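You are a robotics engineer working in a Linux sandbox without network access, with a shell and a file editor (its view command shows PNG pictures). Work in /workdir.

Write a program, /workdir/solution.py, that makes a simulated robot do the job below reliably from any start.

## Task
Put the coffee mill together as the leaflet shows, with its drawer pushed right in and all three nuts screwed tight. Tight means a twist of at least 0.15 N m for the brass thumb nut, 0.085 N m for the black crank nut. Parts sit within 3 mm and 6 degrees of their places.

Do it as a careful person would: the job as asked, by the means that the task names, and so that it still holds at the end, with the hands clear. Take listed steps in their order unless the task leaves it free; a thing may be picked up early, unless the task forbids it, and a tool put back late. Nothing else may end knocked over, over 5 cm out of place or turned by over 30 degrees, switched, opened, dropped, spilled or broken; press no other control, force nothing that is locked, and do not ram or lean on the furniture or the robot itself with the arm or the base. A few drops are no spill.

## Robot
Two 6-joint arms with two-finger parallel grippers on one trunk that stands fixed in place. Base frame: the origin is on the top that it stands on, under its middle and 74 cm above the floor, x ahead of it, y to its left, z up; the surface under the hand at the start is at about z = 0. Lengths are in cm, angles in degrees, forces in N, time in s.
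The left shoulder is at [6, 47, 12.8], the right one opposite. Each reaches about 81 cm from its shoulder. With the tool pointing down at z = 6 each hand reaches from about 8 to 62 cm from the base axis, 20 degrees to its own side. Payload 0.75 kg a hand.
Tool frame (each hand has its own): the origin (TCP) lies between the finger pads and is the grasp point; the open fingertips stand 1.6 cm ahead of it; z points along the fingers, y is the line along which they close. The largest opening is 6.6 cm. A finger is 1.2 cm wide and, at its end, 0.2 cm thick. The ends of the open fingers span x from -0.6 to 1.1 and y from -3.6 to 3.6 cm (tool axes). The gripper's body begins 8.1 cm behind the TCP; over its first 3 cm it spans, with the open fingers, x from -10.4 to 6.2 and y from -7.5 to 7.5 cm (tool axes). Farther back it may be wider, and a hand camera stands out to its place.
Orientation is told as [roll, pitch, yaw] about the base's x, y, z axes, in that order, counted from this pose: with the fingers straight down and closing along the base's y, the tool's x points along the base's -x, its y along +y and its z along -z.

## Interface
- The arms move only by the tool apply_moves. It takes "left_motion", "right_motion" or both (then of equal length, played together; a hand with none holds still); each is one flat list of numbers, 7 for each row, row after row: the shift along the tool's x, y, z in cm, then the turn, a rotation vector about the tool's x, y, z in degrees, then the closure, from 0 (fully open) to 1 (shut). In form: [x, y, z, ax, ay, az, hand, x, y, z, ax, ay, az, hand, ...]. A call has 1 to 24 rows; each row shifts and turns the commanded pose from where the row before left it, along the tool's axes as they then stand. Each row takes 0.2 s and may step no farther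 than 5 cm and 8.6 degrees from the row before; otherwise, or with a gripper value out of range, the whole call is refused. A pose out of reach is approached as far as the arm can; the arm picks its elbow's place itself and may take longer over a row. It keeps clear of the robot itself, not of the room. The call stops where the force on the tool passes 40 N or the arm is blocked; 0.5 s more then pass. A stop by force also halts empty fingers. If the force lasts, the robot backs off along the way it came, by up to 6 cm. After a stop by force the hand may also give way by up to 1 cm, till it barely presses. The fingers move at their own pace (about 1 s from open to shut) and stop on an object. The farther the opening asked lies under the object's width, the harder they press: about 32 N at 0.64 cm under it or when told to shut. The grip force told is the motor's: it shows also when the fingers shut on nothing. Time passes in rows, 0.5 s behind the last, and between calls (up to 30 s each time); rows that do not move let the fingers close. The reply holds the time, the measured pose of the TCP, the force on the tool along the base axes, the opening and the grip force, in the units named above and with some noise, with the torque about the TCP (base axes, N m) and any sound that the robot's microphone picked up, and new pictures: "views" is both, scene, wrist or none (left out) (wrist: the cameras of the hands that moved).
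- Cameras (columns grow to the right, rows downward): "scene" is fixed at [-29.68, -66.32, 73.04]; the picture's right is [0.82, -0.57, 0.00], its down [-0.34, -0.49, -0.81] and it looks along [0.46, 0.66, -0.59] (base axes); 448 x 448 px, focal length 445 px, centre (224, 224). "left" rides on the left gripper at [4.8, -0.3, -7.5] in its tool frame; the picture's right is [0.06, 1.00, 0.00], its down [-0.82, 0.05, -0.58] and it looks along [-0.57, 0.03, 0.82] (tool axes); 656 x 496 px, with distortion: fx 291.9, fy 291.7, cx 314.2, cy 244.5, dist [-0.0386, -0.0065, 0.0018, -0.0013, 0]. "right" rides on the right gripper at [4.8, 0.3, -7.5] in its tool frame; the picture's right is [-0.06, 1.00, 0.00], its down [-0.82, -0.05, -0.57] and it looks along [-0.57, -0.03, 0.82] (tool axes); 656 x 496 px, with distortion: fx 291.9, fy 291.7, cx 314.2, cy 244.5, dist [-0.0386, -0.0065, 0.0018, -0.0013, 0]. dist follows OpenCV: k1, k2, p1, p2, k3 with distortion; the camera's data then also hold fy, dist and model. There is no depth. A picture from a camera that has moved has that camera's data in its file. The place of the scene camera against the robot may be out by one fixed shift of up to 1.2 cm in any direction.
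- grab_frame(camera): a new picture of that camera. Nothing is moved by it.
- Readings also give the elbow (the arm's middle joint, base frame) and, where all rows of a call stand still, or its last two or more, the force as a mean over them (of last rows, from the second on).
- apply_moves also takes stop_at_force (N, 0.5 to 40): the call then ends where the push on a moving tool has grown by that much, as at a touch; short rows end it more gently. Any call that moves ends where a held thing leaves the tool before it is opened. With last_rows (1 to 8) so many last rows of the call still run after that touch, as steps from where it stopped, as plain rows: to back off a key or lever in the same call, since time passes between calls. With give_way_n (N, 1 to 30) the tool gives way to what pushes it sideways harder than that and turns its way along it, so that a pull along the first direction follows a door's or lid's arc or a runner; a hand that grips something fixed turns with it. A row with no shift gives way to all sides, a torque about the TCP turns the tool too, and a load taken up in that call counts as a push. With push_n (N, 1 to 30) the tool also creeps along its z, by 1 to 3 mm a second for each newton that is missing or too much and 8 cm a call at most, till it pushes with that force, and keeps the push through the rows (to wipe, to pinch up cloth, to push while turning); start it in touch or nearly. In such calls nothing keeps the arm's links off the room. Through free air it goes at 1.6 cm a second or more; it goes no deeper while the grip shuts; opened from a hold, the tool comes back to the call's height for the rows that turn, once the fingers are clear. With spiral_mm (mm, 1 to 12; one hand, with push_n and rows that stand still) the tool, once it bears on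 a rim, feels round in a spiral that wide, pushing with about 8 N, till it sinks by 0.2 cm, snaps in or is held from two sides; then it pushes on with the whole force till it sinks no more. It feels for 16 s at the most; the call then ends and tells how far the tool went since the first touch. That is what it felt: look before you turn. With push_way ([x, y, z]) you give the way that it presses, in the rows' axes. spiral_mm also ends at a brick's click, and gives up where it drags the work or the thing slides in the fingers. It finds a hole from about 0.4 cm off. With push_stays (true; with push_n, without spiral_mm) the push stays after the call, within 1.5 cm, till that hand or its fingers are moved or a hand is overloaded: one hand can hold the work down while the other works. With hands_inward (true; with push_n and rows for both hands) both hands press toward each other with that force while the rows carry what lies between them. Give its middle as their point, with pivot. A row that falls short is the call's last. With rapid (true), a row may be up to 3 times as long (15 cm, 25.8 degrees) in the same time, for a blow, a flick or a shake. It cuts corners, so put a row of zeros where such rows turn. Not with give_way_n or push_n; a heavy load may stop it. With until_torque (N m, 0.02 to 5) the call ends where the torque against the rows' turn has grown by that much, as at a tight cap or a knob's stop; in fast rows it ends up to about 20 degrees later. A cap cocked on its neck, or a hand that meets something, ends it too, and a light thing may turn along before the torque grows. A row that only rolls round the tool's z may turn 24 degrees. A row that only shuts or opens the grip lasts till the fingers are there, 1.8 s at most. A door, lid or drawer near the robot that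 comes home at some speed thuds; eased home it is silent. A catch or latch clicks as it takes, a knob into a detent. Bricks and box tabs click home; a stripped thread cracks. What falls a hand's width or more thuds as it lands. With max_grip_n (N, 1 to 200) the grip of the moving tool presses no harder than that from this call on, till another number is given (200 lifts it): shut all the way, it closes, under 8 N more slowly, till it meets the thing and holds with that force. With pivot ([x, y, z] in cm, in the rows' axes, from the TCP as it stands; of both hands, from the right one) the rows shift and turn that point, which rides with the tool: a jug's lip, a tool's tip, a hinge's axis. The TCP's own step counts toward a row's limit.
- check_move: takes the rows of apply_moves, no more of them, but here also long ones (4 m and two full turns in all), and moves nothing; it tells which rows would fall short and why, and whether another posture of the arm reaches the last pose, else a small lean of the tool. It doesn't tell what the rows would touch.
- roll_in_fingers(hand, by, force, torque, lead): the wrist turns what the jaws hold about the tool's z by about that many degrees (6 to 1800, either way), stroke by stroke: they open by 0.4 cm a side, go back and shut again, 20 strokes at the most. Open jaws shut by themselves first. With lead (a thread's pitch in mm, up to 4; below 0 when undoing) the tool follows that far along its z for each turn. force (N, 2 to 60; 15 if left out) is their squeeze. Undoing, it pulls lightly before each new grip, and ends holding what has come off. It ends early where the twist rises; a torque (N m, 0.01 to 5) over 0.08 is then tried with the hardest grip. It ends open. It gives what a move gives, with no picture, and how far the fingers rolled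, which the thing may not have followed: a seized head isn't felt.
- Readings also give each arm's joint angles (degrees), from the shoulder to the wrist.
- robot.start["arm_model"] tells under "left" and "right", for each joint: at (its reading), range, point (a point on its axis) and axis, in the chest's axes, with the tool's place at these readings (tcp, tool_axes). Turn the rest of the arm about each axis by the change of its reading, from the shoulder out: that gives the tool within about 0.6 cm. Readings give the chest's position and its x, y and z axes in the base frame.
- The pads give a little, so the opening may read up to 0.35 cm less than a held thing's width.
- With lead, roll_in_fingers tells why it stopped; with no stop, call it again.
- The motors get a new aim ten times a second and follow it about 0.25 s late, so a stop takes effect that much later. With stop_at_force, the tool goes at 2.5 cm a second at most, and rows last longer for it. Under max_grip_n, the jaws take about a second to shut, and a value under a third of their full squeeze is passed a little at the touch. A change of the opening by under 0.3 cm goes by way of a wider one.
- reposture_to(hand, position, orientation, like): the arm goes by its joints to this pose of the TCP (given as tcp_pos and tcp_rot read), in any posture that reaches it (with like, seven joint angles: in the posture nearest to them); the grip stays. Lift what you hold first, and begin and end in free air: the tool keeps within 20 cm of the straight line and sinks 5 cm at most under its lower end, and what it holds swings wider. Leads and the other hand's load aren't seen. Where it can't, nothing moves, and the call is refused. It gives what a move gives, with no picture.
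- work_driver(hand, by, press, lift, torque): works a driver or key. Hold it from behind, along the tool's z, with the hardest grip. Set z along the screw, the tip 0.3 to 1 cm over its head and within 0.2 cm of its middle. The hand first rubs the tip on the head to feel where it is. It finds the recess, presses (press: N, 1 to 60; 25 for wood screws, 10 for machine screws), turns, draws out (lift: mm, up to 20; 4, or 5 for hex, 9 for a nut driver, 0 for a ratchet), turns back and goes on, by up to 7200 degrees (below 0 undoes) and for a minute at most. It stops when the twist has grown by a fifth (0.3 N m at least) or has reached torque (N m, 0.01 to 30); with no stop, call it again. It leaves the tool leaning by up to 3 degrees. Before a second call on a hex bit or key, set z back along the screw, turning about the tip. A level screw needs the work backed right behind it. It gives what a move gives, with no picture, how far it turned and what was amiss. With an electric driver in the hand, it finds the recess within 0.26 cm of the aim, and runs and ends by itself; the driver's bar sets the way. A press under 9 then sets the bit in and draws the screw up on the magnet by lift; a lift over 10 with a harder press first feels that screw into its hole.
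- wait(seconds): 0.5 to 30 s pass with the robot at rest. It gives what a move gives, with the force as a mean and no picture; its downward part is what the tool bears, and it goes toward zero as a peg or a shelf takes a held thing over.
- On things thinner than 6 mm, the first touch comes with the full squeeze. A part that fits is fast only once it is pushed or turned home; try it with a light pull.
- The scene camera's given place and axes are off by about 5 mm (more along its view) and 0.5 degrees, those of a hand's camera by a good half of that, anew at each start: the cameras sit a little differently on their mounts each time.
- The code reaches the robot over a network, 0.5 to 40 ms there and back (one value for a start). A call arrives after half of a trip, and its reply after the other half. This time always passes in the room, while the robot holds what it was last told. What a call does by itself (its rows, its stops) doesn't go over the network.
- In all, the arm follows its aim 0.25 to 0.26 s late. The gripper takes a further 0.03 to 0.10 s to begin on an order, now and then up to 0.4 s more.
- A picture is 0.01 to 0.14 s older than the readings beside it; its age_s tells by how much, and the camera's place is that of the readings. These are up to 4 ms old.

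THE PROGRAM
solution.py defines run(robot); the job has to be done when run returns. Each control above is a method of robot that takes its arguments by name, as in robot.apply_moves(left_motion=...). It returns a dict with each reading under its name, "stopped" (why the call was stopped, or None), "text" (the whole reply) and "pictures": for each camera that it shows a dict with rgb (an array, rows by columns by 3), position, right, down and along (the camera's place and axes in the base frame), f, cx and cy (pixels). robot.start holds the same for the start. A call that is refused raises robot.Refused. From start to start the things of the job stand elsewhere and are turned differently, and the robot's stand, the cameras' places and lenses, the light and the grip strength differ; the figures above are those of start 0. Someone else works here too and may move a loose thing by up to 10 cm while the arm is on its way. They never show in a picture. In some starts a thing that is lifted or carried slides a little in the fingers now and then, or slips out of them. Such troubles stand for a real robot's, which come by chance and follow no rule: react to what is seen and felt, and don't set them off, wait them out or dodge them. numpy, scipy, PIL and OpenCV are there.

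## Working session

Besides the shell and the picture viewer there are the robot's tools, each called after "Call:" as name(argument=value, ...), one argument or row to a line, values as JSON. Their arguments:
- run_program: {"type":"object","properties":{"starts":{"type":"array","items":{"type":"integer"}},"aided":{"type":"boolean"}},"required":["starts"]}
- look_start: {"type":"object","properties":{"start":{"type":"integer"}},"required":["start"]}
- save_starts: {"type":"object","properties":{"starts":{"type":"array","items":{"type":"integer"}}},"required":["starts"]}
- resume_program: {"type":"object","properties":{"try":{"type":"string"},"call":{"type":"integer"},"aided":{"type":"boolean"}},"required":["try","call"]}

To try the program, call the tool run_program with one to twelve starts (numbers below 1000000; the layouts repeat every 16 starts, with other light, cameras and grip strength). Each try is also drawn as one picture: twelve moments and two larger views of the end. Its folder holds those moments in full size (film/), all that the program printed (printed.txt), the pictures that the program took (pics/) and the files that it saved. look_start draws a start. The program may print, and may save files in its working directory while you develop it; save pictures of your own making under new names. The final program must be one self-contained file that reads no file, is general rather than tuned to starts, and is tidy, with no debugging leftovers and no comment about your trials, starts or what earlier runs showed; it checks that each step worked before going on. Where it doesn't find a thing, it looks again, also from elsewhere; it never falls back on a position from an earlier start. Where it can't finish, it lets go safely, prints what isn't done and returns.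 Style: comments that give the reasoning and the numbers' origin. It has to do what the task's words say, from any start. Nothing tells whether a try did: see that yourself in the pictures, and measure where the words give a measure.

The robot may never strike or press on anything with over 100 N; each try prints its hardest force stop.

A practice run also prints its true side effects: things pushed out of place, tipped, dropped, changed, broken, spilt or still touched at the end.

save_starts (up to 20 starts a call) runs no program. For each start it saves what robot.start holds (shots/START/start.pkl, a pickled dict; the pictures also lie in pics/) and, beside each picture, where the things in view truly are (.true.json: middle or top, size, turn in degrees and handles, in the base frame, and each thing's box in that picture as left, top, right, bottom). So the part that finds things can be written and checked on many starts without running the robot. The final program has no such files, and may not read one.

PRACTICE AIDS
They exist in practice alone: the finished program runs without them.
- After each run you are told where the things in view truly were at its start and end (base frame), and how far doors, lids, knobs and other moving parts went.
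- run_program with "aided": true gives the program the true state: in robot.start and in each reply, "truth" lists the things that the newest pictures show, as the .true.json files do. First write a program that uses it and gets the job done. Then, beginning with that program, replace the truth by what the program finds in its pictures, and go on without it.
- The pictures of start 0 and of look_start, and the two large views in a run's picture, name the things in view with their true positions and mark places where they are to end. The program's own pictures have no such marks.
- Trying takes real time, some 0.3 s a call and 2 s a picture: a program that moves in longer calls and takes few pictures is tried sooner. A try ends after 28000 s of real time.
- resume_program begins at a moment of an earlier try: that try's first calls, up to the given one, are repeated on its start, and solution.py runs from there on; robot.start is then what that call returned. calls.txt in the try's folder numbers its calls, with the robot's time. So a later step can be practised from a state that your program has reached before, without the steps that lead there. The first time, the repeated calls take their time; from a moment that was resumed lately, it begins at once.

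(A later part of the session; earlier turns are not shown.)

```bash
cd /workdir; cat src/g_hand.py
```

```text
# ---------------------------------------------------------------------------------- taking and placing

LEANS = (0, -12, 12, -24, 24, -35, 35)  # of the hand, in the order in which they are tried


class Handling(Cell):
    """Picks parts off the table and brings them somewhere."""

    def ease(self, arm, pose, width, cloud, above=3.5):
        """How well a pose suits an arm that comes from above: its room, less a little for a wound-up wrist."""
        joints = arm.joints_for(pose)
        if joints is None or arm.joints_for(raised(pose, above)) is None:
            return None
        room = arm.clearance(pose, cloud, min(width, OPEN), enough=1.5)
        return room - abs(joints[5]) / 150 if room > 0.25 else None

    def chooser(self, thing, goals, height):
        """A function of arm and hold: (ease, goal) for the goal that is easiest to come down to, or None."""
        cloud = self.cloud(but=[thing])

        def choose(arm, hold):
            eases = [(self.ease(arm, raised(goal @ hold, 1.5), thing.grip.width + 1, cloud, max(height, 3.5)), goal)
                     for goal in goals]
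            return max((entry for entry in eases if entry[0] is not None), key=lambda entry: entry[0], default=None)

        return choose

    def grasps(self, thing, choose, leans):
        """Yields (arm, hold) that suit both the thing's place and a goal: upright first, the nearer arm first."""
        cloud = self.cloud(but=[thing])
        for arm in sorted(self.arms, key=lambda arm: norm(arm.hinges[0] - thing.pose[:3, 3])):
            for lean in leans:
                holds = [thing.hold(yaw, lean) for yaw in thing.grip.yaws]
                eases = [self.ease(arm, thing.pose @ hold, thing.grip.width + 1.6, cloud) for hold in holds]
                ranked = []
                for ease, k in sorted(((ease, k) for k, ease in enumerate(eases) if ease is not None), reverse=True)[:5]:
                    there = choose(arm, holds[k]) if choose else (0,)
                    if there:
                        ranked.append((ease + there[0], k))
                yield from ((arm, holds[k]) for _, k in sorted(ranked, reverse=True))

    def spot(self, arm, thing):
        """Looks at a thing from where the hand is.  Returns how far it is from where it was thought to be."""
        view, before = arm.look(), thing.pose
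        sought = self.block if thing is self.spindle else thing  # polished steel shows less well than its block
        search = Search([view], self.known(but=[thing, sought]))
        fit = search.judge(sought, sought.pose)
        if not fit or fit.score < 0.6:  # colours are unsure in the hand's shadow: at the known place, edges do
            fit = search.find(sought) or (fit if fit and fit.worth > 0.4 else None)
        if not fit:
            thing.pose = sought.pose = None
            thing.last_seen = before[:2, 3]
            return np.inf
        sought.pose = fit.pose
        if thing is self.spindle:
            thing.pose = locate(SPINDLE, raised(fit.pose, 0.7), [view], [(BLOCK, fit.pose)], (5, 3, 2, 1, 0.8)).pose
        if thing is self.collar:  # its notches repeat every 30 degrees, the hole in it every 60
            fits = [locate(COLLAR, fit.pose @ flat(0, 0, yaw), [view], [], (3, 2, 1, 0.8)) for yaw in range(-10, 50, 10)]
            thing.pose = max(fits, key=lambda fit: fit.outlines[0].match(fit.x)).pose
        return norm((thing.pose - before)[:2, 3])

    def seek(self, thing):
        """Looks for a thing that is not where it was: round that place first, then all over the table."""
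        sought = self.block if thing is self.spindle else thing
        near = sorted(self.arms, key=lambda arm: norm(arm.hinges[0, :2] - thing.last_seen))
        target = (*thing.last_seen, 0)
        heading = bearing(near[0].hinges[0], thing.last_seen)
        self.rest(near[1])
        views = []
        for look in (lambda: [self.view_from(near[0], target, 29, heading + turn, above=16) for turn in (-45, 45)],
                     lambda: self.tour(near[0], self.SIDE_STOPS), lambda: self.tour(near[1], self.SIDE_STOPS),
                     lambda: self.tour(near[0], self.SIDE_STOPS, 40), lambda: self.tour(near[1], self.SIDE_STOPS, 40)):
            views = views[-8:] + [view for view in look() if view]
            if views:
                self.identify(Search(views, self.known(but=[thing, sought])), [sought])
            if thing.pose is not None:
                return
        raise Trouble(f"the {thing.name} is nowhere to be seen")

    def reach_for(self, thing, choose, leans):
        """Brings an open hand over the thing.  Returns (arm, hold), or None if no grasp suits."""
        cloud = self.cloud()
        for arm, hold in self.grasps(thing, choose, leans):
            self.rest(self.other(arm))
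            hover = raised(thing.pose @ hold, thing.shape.bounds[1, 2] - thing.grip.point[2] + 2)
            if thing is self.spindle:  # open fingers pass down along its shaft
                hover = raised(thing.pose @ hold, 3.5)
            arm.closure = 0.0
            path = arm.route(hover, cloud)
            down = path and arm.line(hover, raised(thing.pose @ hold, -0.3), path[-1])
            if down and arm.allows(path + down):
                arm.travel(hover, cloud, path)
                return arm, hold
        return None

    def take(self, thing, choose=None, leans=LEANS):
        """Picks a thing up so that a goal can be chosen for it.  Returns the arm that holds it."""
        for _ in range(6):
            if thing.pose is None:
                self.seek(thing)
            reached = self.reach_for(thing, choose, leans)
            if not reached and choose:  # it lies awkwardly: take it anyhow and stand it somewhere handier
                self.put_down(self.take(thing))
                reached = self.reach_for(thing, choose, leans)
            if not reached:
                break
            arm, hold = reached
            height = (arm.tool - thing.pose @ hold)[2, 3]
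            if self.spot(arm, thing) > 1:
                continue
            goal = thing.aim(hold, arm.tool)
            arm.slide(raised(goal, height))
            arm.closure = max(0.0, 1 - (thing.grip.width + 1.8) / OPEN)
            if arm.glide(goal, 1.1, 1.5) and self.spot(arm, thing) < 0.6 and arm.glide(thing.aim(hold, arm.tool), 0):
                if self.seize(arm, thing, thing.pose):
                    thing.pose = None
                    arm.slide(raised(arm.tool, 2.5), pace=0.3)
                    self.check_load(arm, arm.look())
                    return arm
                arm.grip(arm.width + 1.4)
            arm.slide(raised(arm.tool, height), pace=0.4)
        raise Trouble(f"the {thing.name} could not be picked up")

    def seize(self, arm, thing, pose):
        """Shuts the fingers on a thing that stands at a pose.  False if what they hold is not as wide as it."""
        arm.grip(0)
        if abs(arm.width - thing.grip.width) > 0.5:
            return False
        arm.held, arm.grasp = thing, inv(arm.tool) @ pose
        arm.grasp[1, 3] -= apply(arm.grasp, thing.grip.point)[1]  # the jaws draw it to their middle
        return True

    def put_down(self, arm):
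        """Stands the held part on a free spot in the middle of the arm's side of the table."""
        thing, cloud = arm.held, self.cloud()
        spots = np.array([(x, y * arm.side, 2) for x in range(8, 34, 2) for y in range(12, 38, 2)])
        merit = np.minimum(cloud.query(spots)[0], 8) - 0.1 * norm(spots - (19, 22 * arm.side, 2), axis=1)
        middle = flat(*-thing.shape.bounds.mean(0)[:2])
        places = [[flat(x, y, yaw) @ middle for yaw in range(0, 360, 30)] for x, y, _ in spots[np.argsort(-merit)[:12]]]
        places = [[goal for goal in goals if distance_to(cloud, thing.shape.bounds[None], goal, 2) > 1.5] for goals in places]
        if thing is self.spindle:  # it only stands in its block
            places = [thing.alike(raised(self.block.pose, 0.7))]
        for goals in places:
            best = self.chooser(thing, goals, 3)(arm, inv(arm.grasp))
            path = best and arm.route(raised(best[1] @ inv(arm.grasp), 3), cloud)
            if path:
                arm.travel(None, cloud, path)
                self.check_load(arm, arm.look())
                arm.glide(best[1] @ inv(arm.grasp), 0.3, 0.6)
                arm.press(2, 0.3)
                thing.pose = best[1]
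                self.let_go(arm, thing.shape.bounds[1, 2] - thing.grip.point[2] + 1.5)
                return
        raise Trouble(f"there is no room to put the {thing.name} down")

    def check_hold(self, arm):
        """Raises Trouble if the held part has slipped out: the fingers then shut farther than its width."""
        thing = arm.held
        if arm.width < thing.grip.width - 0.6:
            arm.held, thing.last_seen = None, arm.tool[:2, 3]
            raise Trouble(f"the {thing.name} has left the fingers")

    def check_load(self, arm, view):
        """Finds how the held part lies in the fingers now."""
        self.check_hold(arm)
        thing = arm.held
        middle = frame((thing.grip.ahead, 0, FINGERTIP - 0.4))
        hiding = in_camera(view, [(CASE, self.case.pose), *self.on_case(but=[thing])])

        def grasp(x):
            return middle @ twist(x) @ inv(middle) @ arm.grasp

        def fitted(sigma, blurs, starts):
            return best_fit(lambda: [Outline(view, thing.shape, lambda x: inv(arm.mount) @ grasp(x), hiding)],
                            starts, sigma, blurs, 0.75)

        fit = fitted([0.1, 0.05, 0.05, 0.5, 1, 2], (3, 2, 1.5, 1, 0.8), [np.zeros(6)])
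        if fit.score < 0.7:  # it can slide along the pads and turn about the line between them
            slips = [np.array([x, 0, z, 0, tip, 0]) for x, z, tip in
                     ((0, 0, 0), (0, 0.3, 0), (0.3, 0, 0), (-0.3, 0, 0), (0, 0, 10), (0, 0, -10))]
            wide = fitted([0.4, 0.05, 0.4, 1, 12, 6], (9, 6, 4, 2, 1, 0.8), slips)
            fit = wide if wide.score > fit.score + 0.08 else fit
        if fit.score < 0.5:  # it may have gone only just now, before the fingers could follow
            arm.grip(0)
            self.check_hold(arm)
        arm.grasp = grasp(fit.x)
        return fit

    def let_go(self, arm, rise, play=1.4):
        """Opens the fingers by some play and lifts them off the part."""
        arm.grip(arm.width + play)
        arm.held = None
        arm.slide(raised(arm.tool, rise), pace=0.4)
```

```bash
cd /workdir; sed -n 1,260p src/h_mill.py
```

```text
# --------------------------------------------------------------------------------------- the assembly

OFFERED = 12.3  # from home: the drawer's far end then clears the case's overhanging top by 1 cm
LEDGE = 1.2  # the height at which the drawer runs
ENTERED = 5.3  # from home: the fingers that hold the drawer then are 0.6 cm from that top
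DRAWER_LEAN = -15  # shows the hand's camera the opening, and lets the fingers get nearer to it
STROKE = 160  # the wrist rolls 175 degrees either way
PLAY = 13  # how far collar and crank turn either way on the spindle's hexagon

# What helps a part that sticks.  Feeling round suits small parts only: it tips large ones in the fingers.
SMALL = {"spiral_mm": 4}, {"spiral_mm": 6}
KEYED = {"turn": 40}, {"turn": -45}, {"turn": -30}  # a hexagon meets its hole somewhere within 60 degrees


class Assembly(Handling):
    """The leaflet's steps."""

    case_home, case_lost = None, False

    def sight(self, arm, but=()):
        """Looks at the mill.  Returns the picture and the case's pose as this arm has it here."""
        view = arm.look()
        if arm.held:
            self.check_load(arm, view)
        base = inv(view.pose) @ self.case.pose
        parts = {self.case: np.eye(4), **self.mounted}
        load = [(arm.held.shape, inv(arm.mount) @ arm.grasp)] if arm.held else []

        def outline(part):
            others = [(other.shape, base @ pose) for other, pose in parts.items() if other is not part]
            return Outline(view, part.shape, lambda x: base @ about_top(x) @ parts[part], others + load,
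                           wood_inside if part is self.case else any_step)

        large = [part for part in (self.case, self.hopper, self.cover) if part in parts and part not in but]

        def fitted(steps, blurs):
            starts = [np.zeros(6)] + [sign * np.eye(6)[k] * step for k, step in steps.items() for sign in (1, -1)]
            return best_fit(lambda: [outline(part) for part in large], starts, [0.5, 0.5, 0.15, 0.4, 0.4, 2], blurs, 0.75)

        # A wide search can take one of the case's parallel edges for the next, so narrow ones come first.
        fit = fitted({0: 0.6, 1: 0.6}, (5, 3, 2, 1, 0.8))
        if fit.score < 0.7:
            fit = max(fit, fitted({5: 4, 0: 1.3, 1: 1.3}, (9, 6, 4, 2, 1, 0.8)), key=lambda fit: fit.score)
        if fit.score < 0.45:
            self.case_lost = True
            raise Trouble("the mill is not where it was")
        case = self.case.pose @ about_top(fit.x)
        self.case.pose = flat(*apply(case, (0, 0, TOP))[:2], yaw_of(case))
        return view, case

    def inspect(self, view, case, part, sigma, centre=0.0):
        """Fits a mounted part, which may have shifted, and turned about a height on its axis."""
        base, pivot = inv(view.pose) @ case, frame((0, 0, centre))
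        others = [(CASE, base)] + [(shape, inv(view.pose) @ pose) for shape, pose in self.on_case(case, but=[part])]

        def placed(x):
            return self.mounted[part] @ pivot @ twist(x) @ inv(pivot)

        fit = Fit([Outline(view, part.shape, lambda x: base @ placed(x), others)], np.zeros(6), sigma, (5, 3, 2, 1, 0.8))
        fit.pose = placed(fit.x)
        return fit

    def line_up(self, arm, seat, height):
        """Brings the held part down to a height over its seat (in the case's axes), by sight.

        Returns the tool's pose for that seat.
        """
        for attempt in range(4):
            goal = self.sight(arm)[1] @ seat @ inv(arm.grasp)
            off = gap(raised(goal, height + 1.2), arm.tool)
            if norm(off[:2]) > 0.3 or norm(off[3:]) > 1.5 or off[2] > 0.4:
                arm.slide(raised(goal, height + 1.2))
                if norm(off[:2]) > 0.6 or norm(off[3:]) > 3:
                    continue
            arm.glide(goal, height)
            if norm((arm.tool @ arm.grasp - goal @ arm.grasp)[:2, 3]) < 0.08 + 0.03 * attempt:
                break
        return goal

    def push_down(self, arm, goal, depth, tricks):
        """Presses the held part toward a goal, with one trick after the other where it sticks.  Returns the height left."""
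        height = (arm.tool - goal)[2, 3]
        for trick in ({}, *tricks):
            sinking = True
            while sinking:
                arm.press(4, height, **trick)
                before, height, trick = height, (arm.tool - goal)[2, 3], {}
                self.check_hold(arm)
                if height < depth:
                    return height
                sinking = height < before - 0.3
        return height

    def insert(self, arm, seat, gate, depth, tricks):
        """Pushes the held part to within a depth of its seat.  A close fit begins at the height `gate`."""
        for aside in ((0, 0), (0, 0), (0.1, 0), (-0.1, 0), (0, 0.1), (0, -0.1)):  # sight can be a millimetre out
            goal = self.line_up(arm, flat(*aside) @ seat, gate + 0.25)
            arm.slide(raised(goal, gate - 0.2), pace=0.5)  # pressing drifts aside, so the fit is entered first
            height = self.push_down(arm, goal, depth, tricks)
            if height < depth:  # the hand sinks as well where the part tips or slides in the fingers
                off = gap(inv(self.sight(arm)[1]) @ arm.tool @ arm.grasp, seat)
                say("SUNK", height, off, *_true(arm.held.name))
                if off[2] < depth + 0.2 and norm(off[3:5]) < 8:
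                    return goal
            elif height < gate - 1.5:  # it is through this fit, and has met another
                gate = height + 0.1
            arm.slide(raised(arm.tool, gate + 1.4 - height), pace=0.3)
        raise Trouble(f"the {arm.held.name} does not go in")

    def bring(self, part, seats, height, **how):
        """Takes a part and carries it to a height over the handiest of its seats.  Returns arm and seat."""
        choose = self.chooser(part, [self.case.pose @ seat for seat in seats], height)
        arm = next((arm for arm in self.arms if arm.held is part), None) or self.take(part, choose, **how)
        best, cloud = choose(arm, inv(arm.grasp)), self.cloud()
        path = best and arm.route(raised(best[1] @ inv(arm.grasp), height), cloud)
        if not path:
            self.put_down(arm)
            raise Trouble(f"the {part.name} lay wrong in the fingers")
        arm.travel(None, cloud, path)
        return arm, inv(self.case.pose) @ best[1]

    def check_seat(self, arm, part, slack=0.35):
        """Looks whether a part that has been let go sits right, and again from higher up if it seems not to.

        Returns that, and where it is.  The fit puts well seated parts up to 0.15 cm high and 4 degrees aslant.
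        """
        arm.grip(OPEN)
        for rise in (0, 2.5):
            if rise:
                arm.slide(raised(arm.tool, rise))
            view, case = self.sight(arm, but=[part])
            fit = self.inspect(view, case, part, [0.05, 0.05, slack * 0.6, 2, 2, 1])
            if fit.score > 0.5 and fit.x[2] < slack and norm(fit.x[3:5]) < 5:
                if part in (self.hopper, self.cover):  # later fits lean on these, so their play must be known
                    self.mounted[part] = flat(*fit.pose[:2, 3], yaw_of(fit.pose), self.mounted[part][2, 3])
                if self.spindle in self.mounted:
                    self.mounted[self.spindle] = self.inspect(view, case, self.spindle, [0.02, 0.02, 0.03, 2, 2, 3]).pose
                return True, case @ fit.pose
        return False, case @ fit.pose

    def mount(self, part, seat, clear, gate, depth=0.25, tricks=()):
        """Lowers a part onto its seat.  Above the height `clear` it touches nothing."""
        arm, seat = self.bring(part, part.alike(seat), clear + 1.5)
        if clear > gate + 1.2:
            over = seat
            if self.spindle in self.mounted:  # first over the spindle's tip, wherever that leans
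                over = frame((*(apply(self.mounted[self.spindle], (0, 0, 11.85)) - seat[:3, 3])[:2], 0)) @ seat
            if not arm.glide(self.line_up(arm, over, clear + 0.3), gate + 1.4, 1.2):
                raise Trouble(f"the {part.name} is caught above its seat")
        for _ in range(3):
            goal = self.insert(arm, seat, gate, depth, tricks)
            if tricks is KEYED:  # to and fro brings the spindle, with its play, to the seat's heading too
                axis = frame((goal @ arm.grasp)[:3, 3])
                goal = raised(goal, (arm.tool - goal)[2, 3])
                for turn in (2 * PLAY, -PLAY, 0):
                    arm.slide(axis @ flat(0, 0, turn) @ inv(axis) @ goal, pace=0.6)
            self.mounted[part], left_at = seat, arm.tool
            self.let_go(arm, 3.5)
            seated, pose = self.check_seat(arm, part)
            if seated:
                return
            del self.mounted[part]  # it is cocked: draw it out again
            arm.grip(part.grip.width + 1.4)
            arm.glide(left_at, 0, 1)
            if not self.seize(arm, part, pose):
                break
            arm.slide(raised(arm.tool, gate + 0.5), pace=0.3)
        raise Trouble(f"the {part.name} does not sit right")

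    # The drawer

    def case_is_at(self, goal, share=1.0):
        off = gap(goal, self.case.pose)
        return norm(off[:2]) < 0.8 * share and abs(off[5]) < 3 * share

    def move_case(self, goal):
        """Draws the case over the table to a pose."""
        if self.case_is_at(goal):
            return
        arm, cloud = self.left, self.cloud(but=[self.case])
        holds = [side @ self.case.hold(yaw) for side in self.case.alike(np.eye(4)) for yaw in self.case.grip.yaws]
        eases = [[self.ease(arm, pose @ hold, OPEN, cloud) for pose in (self.case.pose, goal)] for hold in holds]
        ranked = sorted((-min(pair), k) for k, pair in enumerate(eases) if None not in pair)
        if not ranked:
            raise Trouble("no hand can move the case")
        hold = holds[ranked[0][1]]
        self.rest(self.other(arm))
        arm.closure = 0.0
        arm.travel(raised(self.case.pose @ hold, 4), self.cloud())
        case = self.sight(arm)[1]
        arm.slide(raised(case @ hold, 3))
        if not arm.glide(case @ hold, 0, 0.6):
            raise Trouble("the fingers don't get into the case's bore")
        arm.grip(0)
        if abs(arm.width - self.case.grip.width) < 0.5:
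            for _ in range(4):  # the case turns some 5 degrees in the pinch before it follows
                arm.slide(goal @ inv(self.case.pose) @ arm.tool, pace=0.25)
                self.case.pose = goal
                self.sight(arm)
                if self.case_is_at(goal, 0.4):
                    break
        self.let_go(arm, 4)
        self.sight(arm)
        if not self.case_is_at(goal):
            raise Trouble("the case has not followed the hand")

    def drawer_at(self, distance):
        """The drawer's pose in the case's axes when it is a distance from home."""
        return flat(FRONT - distance, 0, 0, LEDGE)

    def can_offer(self, arm, case):
        """Whether an arm can hold the drawer before the opening of a case that stands so."""
        here, self.case.pose = self.case.pose, case
        offered, cloud = case @ self.drawer_at(OFFERED), self.cloud(but=[self.drawer])
        self.case.pose = here
        tool = offered @ self.drawer.hold(0, DRAWER_LEAN)
        return (distance_to(cloud, DRAWER.bounds[None], raised(offered, 1), 1) > 0.6
                and self.ease(arm, raised(tool, 1.5), OPEN, cloud) is not None and arm.route(raised(tool, 1), cloud))

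    def room_for_drawer(self, arm):
        """The case's nearest pose in which the drawer can be offered to it: the mast stands close before its front."""
        here, others = self.case.pose, self.cloud(but=[self.case])
        without_drawer = self.cloud(but=[self.case, self.drawer])
        least = min(0.8, distance_to(others, CASE.bounds[None], here, 1))
        picking = inv(self.drawer.pose @ self.drawer.hold(0, DRAWER_LEAN))
        moves = itertools.product(range(-2, 8), range(-6, 7), range(-60, 61, 4))
        for dx, dy, turn in sorted(moves, key=lambda move: norm(np.divide(move, (4, 4, 25)))):
            case = frame((dx, dy, 0)) @ here @ flat(0, 0, turn)
            if (distance_to(without_drawer, DRAWER.bounds[None], case @ self.drawer_at(OFFERED), 2) >= 1.5
                    and all(distance_to(others, CASE.bounds[None], between(here, case, share), 1) >= least
                            for share in (1, 0.7, 0.4))
                    and box_distance(hand_boxes(OPEN), apply(picking @ case, CASE.cloud[::3])) > 1
                    and all(self.can_offer(arm, case @ flat(0, 0, error)) for error in (3, -3))):
                return case
        raise Trouble("there is no room to put the drawer in")

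    def enter_drawer(self, arm):
        """Rests the held drawer's far end on the ledge before the opening, and slides it half way in."""
        length = DRAWER.bounds[1, 0]
        dipped = frame((length, 0, -0.25), (0, 3, 0)) @ frame((-length, 0, 0))  # so that the far end finds the floor
        for aside in (0, 0, 0.2, -0.2):
            for _ in range(3):
                case = self.sight(arm)[1]
                back, slope = -case[:3, 0], unit(case[:3, 2] * 0.6 - case[:3, 0])
                ledge = case @ self.drawer_at(length + 0.3) @ frame((0, aside, 0)) @ dipped @ inv(arm.grasp)
                off = gap(frame(1.5 * slope) @ ledge, arm.tool)
                arm.slide(frame(1.5 * slope) @ ledge)
                if norm(off[:3]) < 0.5 and norm(off[3:]) < 1.5:
                    break
            arm.glide(ledge, 0, back=slope)
            # The opening leaves it 0.1 cm a side.  The wiggle swings the far end by 0.3 cm, so that it finds its way in.
            arm.slide(frame(-1.9 * back - 0.1 * UP) @ ledge, pace=1 / 60, wiggle=2.2)
            drawer = inv(self.sight(arm)[1]) @ arm.tool @ arm.grasp
            say("ENTER", drawer[:3, 3], rotvec(drawer), *_true("drawer"), *_true("case"))
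            if drawer[0, 3] + length > FRONT + 0.6:  # else it has only pushed the case along
                onward = (ledge - arm.tool)[:3, 3] @ back + FRONT - drawer[0, 3] - ENTERED
                arm.glide(frame(-onward * back) @ ledge, 0, 0.7, back)  # along the line that has worked
                return
            arm.slide(frame(1.5 * slope) @ ledge, pace=0.4)
        raise Trouble("the drawer does not go in")
```

```bash
cd /workdir; sed -n 261,500p src/h_mill.py
```

```text
    def fit_drawer(self):
        """Turns the case clear of the mast and puts the drawer half way in."""
        if self.case_home is None:  # a little toward the middle, so that both arms reach all of it
            self.case_home = frame((0, -np.clip(self.case.pose[1, 3], -2, 2), 0)) @ self.case.pose
        if not any(arm.held for arm in self.arms):
            if self.drawer.pose is None:
                self.seek(self.drawer)
            arm = self.nearest_arm(self.drawer.pose)
            if not self.can_offer(arm, self.case.pose):
                self.move_case(self.room_for_drawer(arm))
        arm, _ = self.bring(self.drawer, [self.drawer_at(OFFERED)], 1, leans=[DRAWER_LEAN])
        self.enter_drawer(arm)
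        self.mounted[self.drawer] = self.drawer_at(FRONT - (inv(self.sight(arm)[1]) @ arm.tool @ arm.grasp)[0, 3])
        self.let_go(arm, 3.5)

    def push_drawer(self):
        """Eases the drawer home with shut fingers on its knob, till the case itself gives way a little."""
        tip = hand_pose((DRAWER.bounds[0, 0], 0, 2.2), 0, -18) @ frame((0.2, 0, -FINGERTIP))
        arm = self.nearest_arm(self.case.pose @ self.mounted[self.drawer])
        for pushes in range(4):
            arm.closure = 0.0
            arm.travel(raised(self.case.pose @ self.mounted[self.drawer] @ frame((-1.3, 0, 0)) @ tip, 3.5), self.cloud())
            view, case = self.sight(arm)
            left = FRONT - self.inspect(view, case, self.drawer, [1, 0.05, 0.05, 0.3, 1, 0.5]).pose[0, 3]
            self.mounted[self.drawer] = self.drawer_at(left)
            say("GAP", left, *_true("drawer"), *_true("case"))
            if left < 0.1 + 0.12 * pushes:  # a drawer that is home shows a gap of about 0.15 cm
                return
            goal, back = case @ self.drawer_at(-0.3) @ tip, -case[:3, 0]
            arm.grip(0)
            arm.glide(case @ self.drawer_at(left + 1) @ tip, 0, 1.2)
            arm.glide(goal, 1, 0.8, back)
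            arm.glide(goal, 0, 0.3, back)
            self.mounted[self.drawer] = self.drawer_at(max(0, (arm.tool - goal)[:3, 3] @ back - 0.3))
            arm.slide(frame(1.3 * back) @ arm.tool, pace=0.4)
        raise Trouble("the drawer does not go right in")

    # The nuts

    def hold_crank(self):
        """Forks the right hand round the crank's knob, lying nearly level to stay under the other hand's sweep."""
        arm = self.right
        knob = apply(self.case.pose @ self.mounted[self.crank], (6.24, 0, 2.2))
        heading = bearing(arm.hinges[0], knob)
        fork = hand_pose(knob, heading, -75) @ frame((-0.35, 0, 0.5 - FINGERTIP))
        self.rest(self.left)
        arm.closure = 0.0
        arm.travel(raised(fork, 3), self.cloud(), near=np.array([heading * arm.axes[0, 2], 0, 130, 0, -25, 0]))
        if not arm.glide(fork, 0, 1):
            raise Trouble("the hand does not get at the crank's knob")
        say("FORK", arm.joints, gap(arm.tool, fork), *_true("crank"))
        arm.grip(0, 5)
        width = arm.width
        arm.grip(width + 0.5)
        say("FORKED", width, *_true("crank"), *_true("case"))
        if abs(width - 1.85) > 0.5:
            raise Trouble("the crank's knob is not between the fingers")

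    def centre_on(self, arm, nut, height):
        """Puts the open hand, wound back, round a nut at a height over its seat.  Returns its pose for the seat."""
        seat = self.mounted[nut]
        above = raised(self.case.pose @ seat @ nut.hold(0), height + 2.5)
        arm.closure = 1 - (nut.grip.width + 1.2) / OPEN
        if norm((arm.tool - above)[:2, 3]) > 1:
            arm.travel(hand_pose(above[:3, 3], bearing(arm.hinges[0], above[:2, 3])), self.cloud())
        else:
            arm.slide(hand_pose(above[:3, 3], yaw_of(arm.tool @ frame(turn=FINGERS_DOWN))))
        arm.roll(-STROKE - arm.wound)
        for _ in range(3):
            axis = self.sight(arm)[1] @ seat
            goal = axis @ nut.hold(yaw_of(inv(axis) @ arm.tool @ frame(turn=FINGERS_DOWN)))
            arm.slide(raised(goal, height + 1.8))
            arm.glide(goal, height)
            if norm((arm.tool - goal)[:2, 3]) < 0.1:
                break
        return goal

    def twist_home(self, arm, torque):
        """Turns on with the full grip in small steps, as only a resting wrist reads its torque well.  True if tight."""
        arm.grip(0)
        start, twists = arm.wound, [0.0] * 4  # each reading scatters by 0.02 N m, so four are averaged
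        while arm.wound < STROKE + 8 and (arm.wound < start + 25 or np.mean(twists[-4:]) > 0.4 * torque):
            arm.roll(2.5)
            twists.append(-arm.torque @ arm.reading[:3, 2])
            say("  TWIST", arm.wound, twists[-1], *_true(self._nut), *_true("spindle"), *_true("crank"), _txt(arm.reply))
            if np.mean(twists[-4:]) > torque:
                return True
        return False

    def tighten(self, arm, nut, height, torque):
        """Runs a nut down its thread, whose pitch is 0.1 cm, from a height over its seat, and twists it tight."""
        goal, misses = self.centre_on(arm, nut, height), 0
        for _ in range(18):
            arm.grip(0, 10)  # a light grip slips at the seat, where the wrist overshoots its stop
            off = (arm.tool - goal)[:3, 3]
            misses = misses + 1 if arm.width < nut.grip.width - 0.6 else 0
            if misses > 1:
                del self.mounted[nut]
                raise Trouble(f"the {nut.name} is not on its thread")
            level = max(height - 0.5, -0.2) < off[2] < height + 0.5  # any lower, they would pinch what is under it
            if not level or norm(off[:2]) > 0.5 or abs(arm.width - nut.grip.width) > 0.35:
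                say("DRIFT", off, height, arm.width)
                arm.grip(nut.grip.width + 1.2)
                goal = self.centre_on(arm, nut, height)
                continue
            sink = min(0.08, height)
            advance = np.clip(off[2] - height + sink, -0.1, 0.25)  # the aim wanders a little from call to call
            height -= sink
            stopped = arm.roll(STROKE - arm.wound, advance, until_torque=0.07)
            say("STROKE", (arm.tool - goal)[:3, 3], height, arm.width, arm.wound, arm.torque, arm.force.round(), _txt(arm.reply), *_true(nut.name), *_true("spindle"), *_true("case"))
            if (stopped or -arm.torque @ arm.reading[:3, 2] > 0.1) and self.twist_home(arm, torque):
                return
            arm.grip(nut.grip.width + 0.9)
            arm.roll(-STROKE - arm.wound)
        raise Trouble(f"the {nut.name} does not get tight")

    def screw_on(self, nut, seat, gate, torque):
        """Sets a nut on its stud, whose thread takes it 0.7 cm over its seat, and turns it till it is tight."""
        self._nut = nut.name
        if nut not in self.mounted:
            arm, seat = self.bring(nut, nut.alike(seat), gate + 1.5)
            self.insert(arm, seat, gate, 0.9, SMALL)
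            self.mounted[nut] = seat
            self.let_go(arm, 2.5, 1.2)
        if nut is self.crank_nut:  # the spindle would turn along
            self.hold_crank()
            arm = self.left
        else:
            arm = self.nearest_arm(self.case.pose @ seat)
            self.rest(self.other(arm))
        self.tighten(arm, nut, 0.5, torque)
        if nut is self.crank_nut:
            # The fork has yielded by some 6 degrees, and the spindle is wedged 4 past its play in the crank.
            # Turning the tight nut back and forth sets spindle, collar and crank straight again.
            self.right.grip(self.right.width + 2.5)
            arm.roll(-min(6 + 4 + 2 * PLAY, arm.wound + STROKE + 10))
            arm.roll(PLAY)
            say("SETTLED", *_true("spindle"), *_true("collar"), *_true("crank"), *_true("crank nut"))
        self.let_go(arm, 3.5)
        if not self.check_seat(arm, nut, 0.6)[0]:
            raise Trouble(f"the {nut.name} is not down on its seat")
        if nut is self.crank_nut:
            self.rest(self.left)
            self.let_go(self.right, 3.5)

    def steps(self):
        def seat(z, yaw=-90):
            return flat(0, 0, yaw, z)

        return [("survey", self.survey),
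                ("drawer", self.fit_drawer),
                ("drawer right in", self.push_drawer),
                ("case back in its place", lambda: self.move_case(self.case_home)),
                ("spindle", lambda: self.mount(self.spindle, seat(6.4), 3.6, 1.1)),
                ("ring burr", lambda: self.mount(self.burr, seat(8.6), 9.7, 1.4, 0.8)),
                ("hopper", lambda: self.mount(self.hopper, seat(TOP, -45), 8.3, 1.7)),
                ("first thumb nut", lambda: self.screw_on(self.thumb_nuts[0], flat(*STUDS[0], 0, 10.42), 1.3, 0.21)),
                ("second thumb nut", lambda: self.screw_on(self.thumb_nuts[1], flat(*STUDS[1], 0, 10.42), 1.3, 0.21)),
                ("bush", lambda: self.mount(self.bush, seat(13.2), 5.1, 4.1, tricks=SMALL)),
                ("cover", lambda: self.mount(self.cover, seat(14), 4.3, 1.2)),
                ("collar", lambda: self.mount(self.collar, seat(15.25), 3, 2, tricks=KEYED)),
                ("crank", lambda: self.mount(self.crank, seat(16.15), 2.1, 1.1, tricks=KEYED)),
                ("crank nut", lambda: self.screw_on(self.crank_nut, seat(17.08), 1.2, 0.12)),
                ("hands clear", self.withdraw)]

    def withdraw(self):
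        """Takes both hands out of the way, with any load; empty fingers first open round what they may be at."""
        for arm in self.arms:
            if not arm.held:
                arm.grip(arm.width + 1.4)
            self.rest(arm)

    def find_case(self):
        """Looks from above for a case that may have been moved.  It is taken to have turned by under 45 degrees."""
        self.withdraw()
        for arm, yaw in itertools.product(self.arms, (-70, -25)):
            if not arm.held:
                self.rest(self.other(arm))
                view = self.view_from(arm, apply(self.case.pose, (0, 0, TOP)), 27, yaw * arm.side, above=12)
                fit = view and discover_case(view)
                if fit:
                    turn = wrap(yaw_of(fit.pose) - yaw_of(self.case.pose), 90)
                    self.case.pose = flat(*apply(fit.pose, (0, 0, TOP))[:2], yaw_of(self.case.pose) + turn)
                    return

    def recover(self):
        """After trouble: learns whether a load is still held, frees empty hands, and finds the mill if it is lost."""
        for arm in self.arms:
            arm.lead = np.zeros(6)
            if arm.held:
                arm.grip(0)
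                try:
                    self.check_hold(arm)
                except Trouble as trouble:
                    print(trouble)
        if not any(arm.held for arm in self.arms):
            self.withdraw()
        if self.case_lost:
            self.find_case()
            self.case_lost = False

    def give_up(self):
        for arm in self.arms:
            if arm.held:
                self.put_down(arm)
        self.withdraw()

    def persist(self, step):
        """Does a step, with up to five new beginnings.  False if it never works."""
        for attempt in range(6):
            try:
                if attempt:
                    self.recover()
                step()
                return True
            except (Trouble, self.robot.Refused) as trouble:
                print(trouble)
        return False


def run(robot):
    job = Assembly(robot)
    steps = job.steps()
    while steps and job.persist(steps[0][1]):
        del steps[0]
    if steps:
        job.persist(job.give_up)
        print("Not done:", ", ".join(name for name, _ in steps))
    else:
        print("The mill is put together.")
```

```bash
cd /workdir; cat src/b_vis.py src/e_find.py
```

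```text
# ------------------------------------------------------------------------------------------ pictures

class View:
    """A hand camera's picture.  pose is the camera's best known place; fingers is what they hide."""

    def __init__(self, picture):
        self.rgb = picture["rgb"]
        self.height, self.width = self.rgb.shape[:2]
        self.focal = float(picture["f"]), float(picture["fy"])
        self.centre = float(picture["cx"]), float(picture["cy"])
        self.lens = [float(k) for k in picture["dist"]]
        left, _, right = np.linalg.svd(np.column_stack([picture[axis] for axis in ("right", "down", "along")]))
        self.told = self.pose = frame(picture["position"], left @ right)
        self.smooth = cv2.GaussianBlur(self.rgb.astype(np.float32), (0, 0), 0.7)
        self.fingers = ()

    def pixels(self, points):
        """Where points, given in the camera's axes, show."""
        depth = np.maximum(points[..., 2], 0.3)
        x, y = points[..., 0] / depth, points[..., 1] / depth
        r2 = np.minimum(x * x + y * y, 2.6)  # past the picture's corner the lens formula folds back
        k1, k2, p1, p2 = self.lens[:4]
        gain = 1 + k1 * r2 + k2 * r2 * r2
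        bent = [x * gain + 2 * p1 * x * y + p2 * (r2 + 2 * x * x), y * gain + 2 * p2 * x * y + p1 * (r2 + 2 * y * y)]
        return np.stack([bent[k] * self.focal[k] + self.centre[k] for k in (0, 1)], -1)

    def within(self, pixels, margin=3):
        u, v = pixels[..., 0], pixels[..., 1]
        return (u > margin) & (u < self.width - 1 - margin) & (v > margin) & (v < self.height - 1 - margin)

    def sample(self, pixels, image=None):
        pixels = pixels.astype(np.float32)
        return cv2.remap(self.smooth if image is None else image, pixels[..., 0], pixels[..., 1], cv2.INTER_LINEAR,
                         borderMode=cv2.BORDER_REPLICATE)

    def cover(self, shape, pose):
        """The pixels that a shape covers (pose: in the camera's axes)."""
        mask = np.zeros((self.height, self.width), np.uint8)
        points = apply(pose, shape.corners)
        ahead = (points[shape.triangles, 2] > 0.3).all(1)
        for triangle in np.round(self.pixels(points)[shape.triangles[ahead]]).astype(np.int32):
            cv2.fillConvexPoly(mask, triangle, 1)
        return mask


# How well a step from one colour (inside) to another (outside) suits an edge.  Logarithms make that
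# independent of the light; the 12 keeps the grain of dark pixels from counting.

def any_step(inside, outside):
    return norm(np.log((inside + 12) / (outside + 12)), axis=-1)


def dark_inside(inside, outside):
    return np.log((outside + 12) / (inside + 12)).mean(-1)


def wood_inside(inside, outside):
    step = np.log((inside + 12) / (outside + 12))
    return 2 * np.maximum(step[..., 0] - step[..., 1], 0) + 0.3 * norm(step, axis=-1)


class Outline:
    """A shape's edges against those of a picture.  pose(x) is its place in the camera's axes."""

    def __init__(self, view, shape, pose, others=(), step=any_step, keep=None):
        self.view, self.shape, self.pose, self.step, self.keep = view, shape, pose, step, keep
        self.others, self.drawn = (*view.fingers, *others), None

    def search(self, x, reach):
        """Notes the four strongest edges of the picture within reach pixels across each sample."""
        shape, view, pose = self.shape, self.view, self.pose(x)
        if self.drawn is None or norm(gap(pose, self.drawn) / [1, 1, 1, 10, 10, 10]) > 0.1:
            self.drawn, self.visible = pose, shape.outline(pose, self.others)
        index, rim = self.visible
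        at, ahead, out = (view.pixels(apply(pose, shape.points[index] + 0.01 * way))
                          for way in (0, shape.tangents[index], shape.outward[index]))
        along = unit(ahead - at)
        across = along[:, ::-1] * [1, -1]
        across *= np.where(((out - at) * across).sum(1) < 0, -1, 1)[:, None]
        wanted = np.flatnonzero(view.within(at) & (self.keep(shape.points[index]) if self.keep else True))
        cells = np.round(at[wanted] / 2.5) @ [1, 4096]  # closer samples would only repeat the same pixels
        wanted = wanted[np.unique(cells, return_index=True)[1]]
        self.index, self.at, self.across, along, rim = (a[wanted] for a in (index, at, across, along, rim))
        self.offsets = self.strengths = np.zeros((0, 4))
        if not len(wanted):
            return
        steps = np.arange(-reach - 3, reach + 3.1)
        lines = self.at[:, None] + steps[:, None] * self.across[:, None]
        colour = sum(view.sample(lines + side * along[:, None]) for side in (-1.5, 0, 1.5)) / 3
        slope = norm(colour[:, 2:] - colour[:, :-2], axis=-1)
        before, peak, after = slope[:, :-2], slope[:, 1:-1], slope[:, 2:]
        inside, outside = colour[:, :-4], colour[:, 4:]
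        strength = np.where(rim[:, None], self.step(inside, outside), any_step(inside, outside))
        is_edge = (peak > before) & (peak >= after) & (peak > 4) & view.within(lines[:, 2:-2], 2)
        strength = np.maximum(strength - 0.06, 0) * is_edge  # wood grain and noise stay under 6 %
        offset = steps[2:-2] + is_edge * 0.5 * (before - after) / np.minimum(before - 2 * peak + after, -1e-6)
        best = np.argsort(-strength, axis=1)[:, :4]
        self.offsets = np.take_along_axis(offset, best, 1)
        self.strengths = np.take_along_axis(strength / (strength + 0.25), best, 1)

    def shift(self, x):
        """How far, in pixels across the edge, each sample has gone since the search."""
        return ((self.view.pixels(apply(self.pose(x), self.shape.points[self.index])) - self.at) * self.across).sum(1)

    def hits(self, x, within=1.2):
        return ((np.abs(self.offsets - self.shift(x)[:, None]) < within) & (self.strengths > 0.1)).any(1)

    def match(self, x):
        """How much edge lies right on the outline, per sample; finer than a count of hits."""
        self.search(x, 3)
        return (self.strengths * np.exp(-2 * self.offsets ** 2)).max(1).sum() / (len(self.index) + 5)


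class Fit:
    """Lays outlines on their pictures' edges, starting from x, with a prior of 0 and spread sigma.

    Each round pulls the samples toward the edges within its blur (pixels).  score is the share of
    the samples that end on an edge, count their number, and cov the covariance of x.
    """

    def __init__(self, outlines, x, sigma, blurs):
        x, prior = np.array(x, float), 1 / np.square(np.array(sigma, float))
        for blur in blurs:
            for outline in outlines:
                outline.search(x, int(2.5 * blur + 2))
            slopes = np.column_stack([np.concatenate([o.shift(x + nudge) for o in outlines]) / 1e-3
                                      for nudge in 1e-3 * np.eye(len(x))])
            offsets = np.concatenate([o.offsets for o in outlines])
            strengths = np.concatenate([o.strengths for o in outlines])
            step = np.zeros(len(x))
            for width in blur * np.linspace(1, 0.65, 8):
                pull = strengths * np.exp(-0.5 * ((offsets - (slopes @ step)[:, None]) / width) ** 2)
                total = pull.sum(1)
                aim = (pull * offsets).sum(1) / (total + 1e-9)
                weight = total / (total + 0.25) / (4 * width ** 2)  # neighbours err alike: four count as one
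                normal = (slopes * weight[:, None]).T @ slopes + np.diag(prior)
                step = np.linalg.solve(normal, slopes.T @ (weight * aim) - prior * x)
            x += step
        hits = np.concatenate([o.hits(x) for o in outlines])
        self.outlines, self.x, self.cov = outlines, x, inv(normal)
        self.count, self.score = len(hits), hits.sum() / (len(hits) + 5)


def best_fit(make_outlines, starts, sigma, blurs, enough=1.0):
    """The best of the fits from several starting points."""
    best = None
    for start in starts:
        fit = Fit(make_outlines(), start, sigma, blurs)
        if best is None or fit.score > best.score:
            best = fit
        if best.score >= enough:
            break
    return best


# ------------------------------------------------------------------------------------ finding things

CELL = 0.25  # the maps of the table have this grid
MAP_X, MAP_Y = np.float32(np.meshgrid(np.arange(-10, 52, CELL), np.arange(-58, 48, CELL)))


def seen_on_map(view, images, level, hidden):
    """A picture's layers, laid on the map at a height; NaN where it does not show the place."""
    back = inv(view.pose).astype(np.float32)
    x, y, z = (MAP_X * row[0] + MAP_Y * row[1] + (level * row[2] + row[3]) for row in back[:3])
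    ahead = x * x + y * y < 1.8 * z * np.abs(z)
    maps = np.full((len(images), *MAP_X.shape), np.nan, np.float32)
    if ahead.any():
        pixels = view.pixels(np.stack([x, y, z], -1))
        shown = ahead & view.within(pixels) & (view.sample(pixels, hidden.astype(np.float32)) < 0.01)
        maps[:, shown] = [view.sample(pixels, image.astype(np.float32))[shown] for image in images]
    return maps


def footprint(shape, yaw):
    """The shape from above as a filter for maps: it weighs its own area against a rim of 0.75 cm."""
    corners = apply(flat(0, 0, yaw), shape.corners)[:, :2] / CELL
    half = int(np.abs(corners).max()) + 5
    area = np.zeros((2 * half + 1,) * 2, np.uint8)
    for triangle in np.round((corners + half)[shape.triangles] * 8).astype(np.int32):
        cv2.fillConvexPoly(area, triangle, 1, shift=3)
    rim = cv2.dilate(area, cv2.getStructuringElement(cv2.MORPH_ELLIPSE, (7, 7))) - area
    return (area / area.sum() - rim / rim.sum()).astype(np.float32)


def likely_places(evidence, shape, yaws, count):
    """The best (score, pose) matches of a shape's footprint with a map of values from 0 to 1."""
    evidence = np.nan_to_num(evidence, nan=0.35).astype(np.float32)
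    scores = np.array([cv2.filter2D(evidence, -1, footprint(shape, yaw)) for yaw in yaws])
    best, places = scores.max(0), []
    for _ in range(count):
        at = np.unravel_index(best.argmax(), best.shape)
        places.append((best[at], flat(MAP_X[at], MAP_Y[at], yaws[scores[:, at[0], at[1]].argmax()])))
        best[np.hypot(MAP_X - MAP_X[at], MAP_Y - MAP_Y[at]) < 1.8] = -1
    return places


def ramp(value, low, high):
    return np.clip((value - low) / (high - low), 0, 1)


def finger_mask(view):
    return cv2.dilate(view.cover(*view.fingers[0]), np.ones((5, 5), np.uint8))


def about_top(x):
    """A small move of the case, about the middle of its top."""
    return frame((0, 0, TOP)) @ twist(x) @ frame((0, 0, -TOP))


def sight_case(view, guess, sigma, blurs, others=(), starts=(np.zeros(6),)):
    """Fits the case in all six freedoms.  The fit's pose is where this picture's camera has it."""
    base = inv(view.pose) @ guess
    fit = best_fit(lambda: [Outline(view, CASE, lambda x: base @ about_top(x), others, wood_inside)],
                   starts, sigma, blurs, enough=0.85)
    fit.view, fit.seen, fit.pose = view, base @ about_top(fit.x), guess @ about_top(fit.x)
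    return fit


def discover_case(view):
    """Finds the case, but for quarter turns, in a picture from above, by its red wood; None if it isn't there."""
    redness = ramp(np.log((view.smooth[..., 0] + 8) / (view.smooth[..., 1] + 8)), 0.1, 0.3)
    top = Shape(box(-7.1, 7.1, -7.1, 7.1, 0, 1), pitch=9)
    places = likely_places(seen_on_map(view, [redness], TOP, finger_mask(view))[0], top, range(-45, 45, 5), 2)
    fit = max((sight_case(view, place, [1, 1, 1, 4, 4, 4], (10, 6, 4, 2, 1, 0.8)) for _, place in places),
              key=lambda fit: fit.score)
    return fit if fit.score > 0.6 and fit.count > 120 else None


def face_case(sightings):
    """Turns the sightings so that the studs stand where they show, with the front toward the robot."""
    def quarters(fit):
        first = 90 * np.round((yaw_of(sightings[0].pose) - yaw_of(fit.pose)) / 90)
        return [flat(0, 0, first + extra) for extra in (0, -90 * np.sign(yaw_of(sightings[0].pose)))]

    def stud_hits(fit, quarter):
        studs = Outline(fit.view, CASE, lambda x: fit.seen @ quarter, keep=lambda points: points[:, 2] > TOP + 0.1)
        studs.search(None, 3)
        return (studs.strengths * (np.abs(studs.offsets) < 1.2)).max(1).sum()

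    choice = np.argmax(np.sum([[stud_hits(fit, quarter) for quarter in quarters(fit)] for fit in sightings], axis=0))
    return [sight_case(fit.view, fit.pose @ quarters(fit)[choice], [1, 1, 1, 4, 4, 4], (2, 1, 0.8)) for fit in sightings]


def calibrate(sightings):
    """Sets the arms' errors so that all sightings agree on one case standing on the table; returns that.

    The wrist's readings are up to several degrees off, those of the big joints under one.
    """
    arms = list(dict.fromkeys(fit.view.arm for fit in sightings))
    sigma = np.r_[np.tile([1, 0.7, 0.7, 3, 3, 3, 0.1, 0.1, 0.15], len(arms)), 99, 99, 999]
    floor = np.diag(np.square([0.06, 0.06, 0.04, 0.15, 0.15, 0.15]))  # what joint offsets can't explain
    whiten = [np.linalg.cholesky(inv(fit.cov + floor)).T for fit in sightings]
    top = frame((0, 0, TOP))

    def misfit(x):
        rows = []
        for fit, weights in zip(sightings, whiten):
            arm = fit.view.arm
            seen = arm.tool_at(fit.view.joints, x[9 * arms.index(arm):][:9]) @ arm.mount @ fit.seen
            rows.append(weights @ gap(inv(flat(*x[-3:]) @ top) @ seen @ top, np.eye(4)))
        return np.r_[np.ravel(rows), x / sigma]

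    first = sightings[0].pose
    x = np.r_[np.zeros(9 * len(arms)), first[:2, 3], yaw_of(first)]
    for _ in range(4):
        now = misfit(x)
        slopes = np.column_stack([(misfit(x + nudge) - now) / 1e-3 for nudge in 1e-3 * np.eye(len(x))])
        x -= np.linalg.lstsq(slopes, now, rcond=None)[0]
    for k, arm in enumerate(arms):
        arm.errors = x[9 * k:9 * k + 9]
    return flat(*x[-3:]), np.sqrt(np.square(misfit(x)[:6 * len(sightings)]).reshape(-1, 6).mean(1))


def colour_maps(view, hidden):
    """How well each pixel suits each kind of thing, from 0 to 1, judged against the table's colour.

    The limits lie between what the table (shadows included) and the parts show in many lights.
    """
    logs = np.log(view.smooth + 8)
    layers = logs[..., 0] - logs[..., 1], logs[..., 2] - logs[..., 1], logs[..., 1]
    work = (MAP_X > -3) & (MAP_X < 30) & (np.abs(MAP_Y) < 36)
    on_table = seen_on_map(view, layers, 0, hidden)[:, work]
    on_table = on_table[:, ~np.isnan(on_table[0])]
    table = np.median(on_table, axis=1) if on_table.size else np.median(layers, axis=(1, 2))
    red, blue, light = (layer - usual for layer, usual in zip(layers, table))
    maps = {"any": np.maximum(ramp(np.hypot(red, blue), 0.06, 0.16), ramp(-light, 0.8, 1.2)),
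            "green": ramp(-red, 0.08, 0.2),
            "brass": ramp(-blue, 0.15, 0.4),
            "beech": ramp(red, 0.08, 0.18) * ramp(-blue, -0.12, -0.02) * ramp(blue, -0.55, -0.4),
            "black": ramp(-light, 0.25, 0.7) * ramp(blue, -0.08, 0.02) * ramp(red, -0.14, -0.06),
            "steel": ramp(blue, 0.04, 0.14),
            "white": ramp(blue, 0.04, 0.14) * ramp(light, -0.8, -0.3)}
    return {kind: image.astype(np.float16) for kind, image in maps.items()}


def in_camera(view, known):
    """(shape, pose) pairs in a camera's axes, less those that can't be in its picture."""
    placed = [(shape, inv(view.pose) @ pose) for shape, pose in known]
    return [(shape, pose) for shape, pose in placed if view.within(view.pixels(apply(pose, shape.cloud[::7]))).any()]


def locate(shape, guess, views, known, blurs=(8, 5, 3, 2, 1, 0.8), shake=0.15):
    """Fits a shape that rests on the table.  Each camera may be turned a little (shake, degrees)."""
    def placed(x):
        return frame(x[:3]) @ guess @ flat(0, 0, x[3])

    def outline(k, view):
        return Outline(view, shape, lambda x: frame(turn=(*x[4 + 2 * k:6 + 2 * k], 0)) @ inv(view.pose) @ placed(x),
                       in_camera(view, known))

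    fit = Fit([outline(k, view) for k, view in enumerate(views)], np.zeros(4 + 2 * len(views)),
              [1, 1, 0.1, 10] + [shake] * 2 * len(views), blurs)
    fit.pose = placed(fit.x)
    return fit


class Search:
    """Seeks things on the table in a set of pictures.  known: (shape, pose) of what is accounted for."""

    def __init__(self, views, known):
        self.views, self.known = views, []
        self.hidden = [finger_mask(view) for view in views]
        for shape, pose in known:
            self.account_for(shape, pose)
        self.colours = [colour_maps(view, hidden) for view, hidden in zip(views, self.hidden)]

    def account_for(self, shape, pose):
        self.known.append((shape, pose))
        for view, hidden in zip(self.views, self.hidden):
            hidden |= cv2.dilate(view.cover(shape, inv(view.pose) @ pose), np.ones((3, 3), np.uint8))

    def evidence(self, thing):
        """A place counts if no picture shows bare table there, and if it shows the right colour."""
        maps = np.ma.masked_invalid([seen_on_map(view, (colours["any"], colours[thing.colour]), thing.level, hidden)
                                     for view, colours, hidden in zip(self.views, self.colours, self.hidden)])
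        return ((maps[:, 0].min(0) + maps[:, 1].mean(0)) / 2).filled(np.nan)

    def shown(self, shape, pose):
        """(view, share of the shape in sight, its colours) for the three pictures that show it best."""
        found = []
        for view, colours, hidden in zip(self.views, self.colours, self.hidden):
            points = apply(inv(view.pose) @ pose, shape.cloud)
            pixels = view.pixels(points)
            column, row = np.round(pixels[view.within(pixels) & (points[:, 2] > 1)]).astype(int).T
            free = hidden[row, column] == 0
            share = free.sum() / len(points)
            if share > 0.4:
                found.append((share ** 2 / norm(points.mean(0)), view,
                              {kind: image[row[free], column[free]].mean(dtype=float) for kind, image in colours.items()}))
        return [entry[1:] for entry in sorted(found, key=lambda entry: -entry[0])[:3]]

    def judge(self, thing, guess):
        """Fits the thing near a guess.  The fit's worth, 0 to 1, joins its edges and its colour."""
        shown = self.shown(thing.shape, guess)
        if not shown:
            return None
        near = [(shape, pose) for shape, pose in self.known if norm((pose - guess)[:3, 3]) < 25]
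        fit = locate(thing.shape, guess, [view for view, _ in shown], near, shake=0.3)
        colour = np.mean([colours[thing.colour] for _, colours in self.shown(thing.shape, fit.pose) or shown])
        fit.worth = fit.score * np.sqrt(colour)
        return fit

    def find(self, thing):
        """The best fit at the likeliest places, or None."""
        yaws = np.arange(0, thing.period, 7.5) if thing.period else [0]
        ways = [np.eye(4)]
        if thing.period == 360:  # a footprint hardly tells one end from the other
            ways.append(flat(*thing.shape.bounds.sum(0)[:2], 180))
        best = None
        for match, place in likely_places(self.evidence(thing), thing.shape, yaws, 5):
            if match < 0.12 or (best and best.worth > 0.6):
                break
            fits = filter(None, [best] + [self.judge(thing, place @ way) for way in ways])
            best = max(fits, key=lambda fit: fit.worth, default=None)
        return best if best and best.worth > 0.4 and best.count > 40 else None
```

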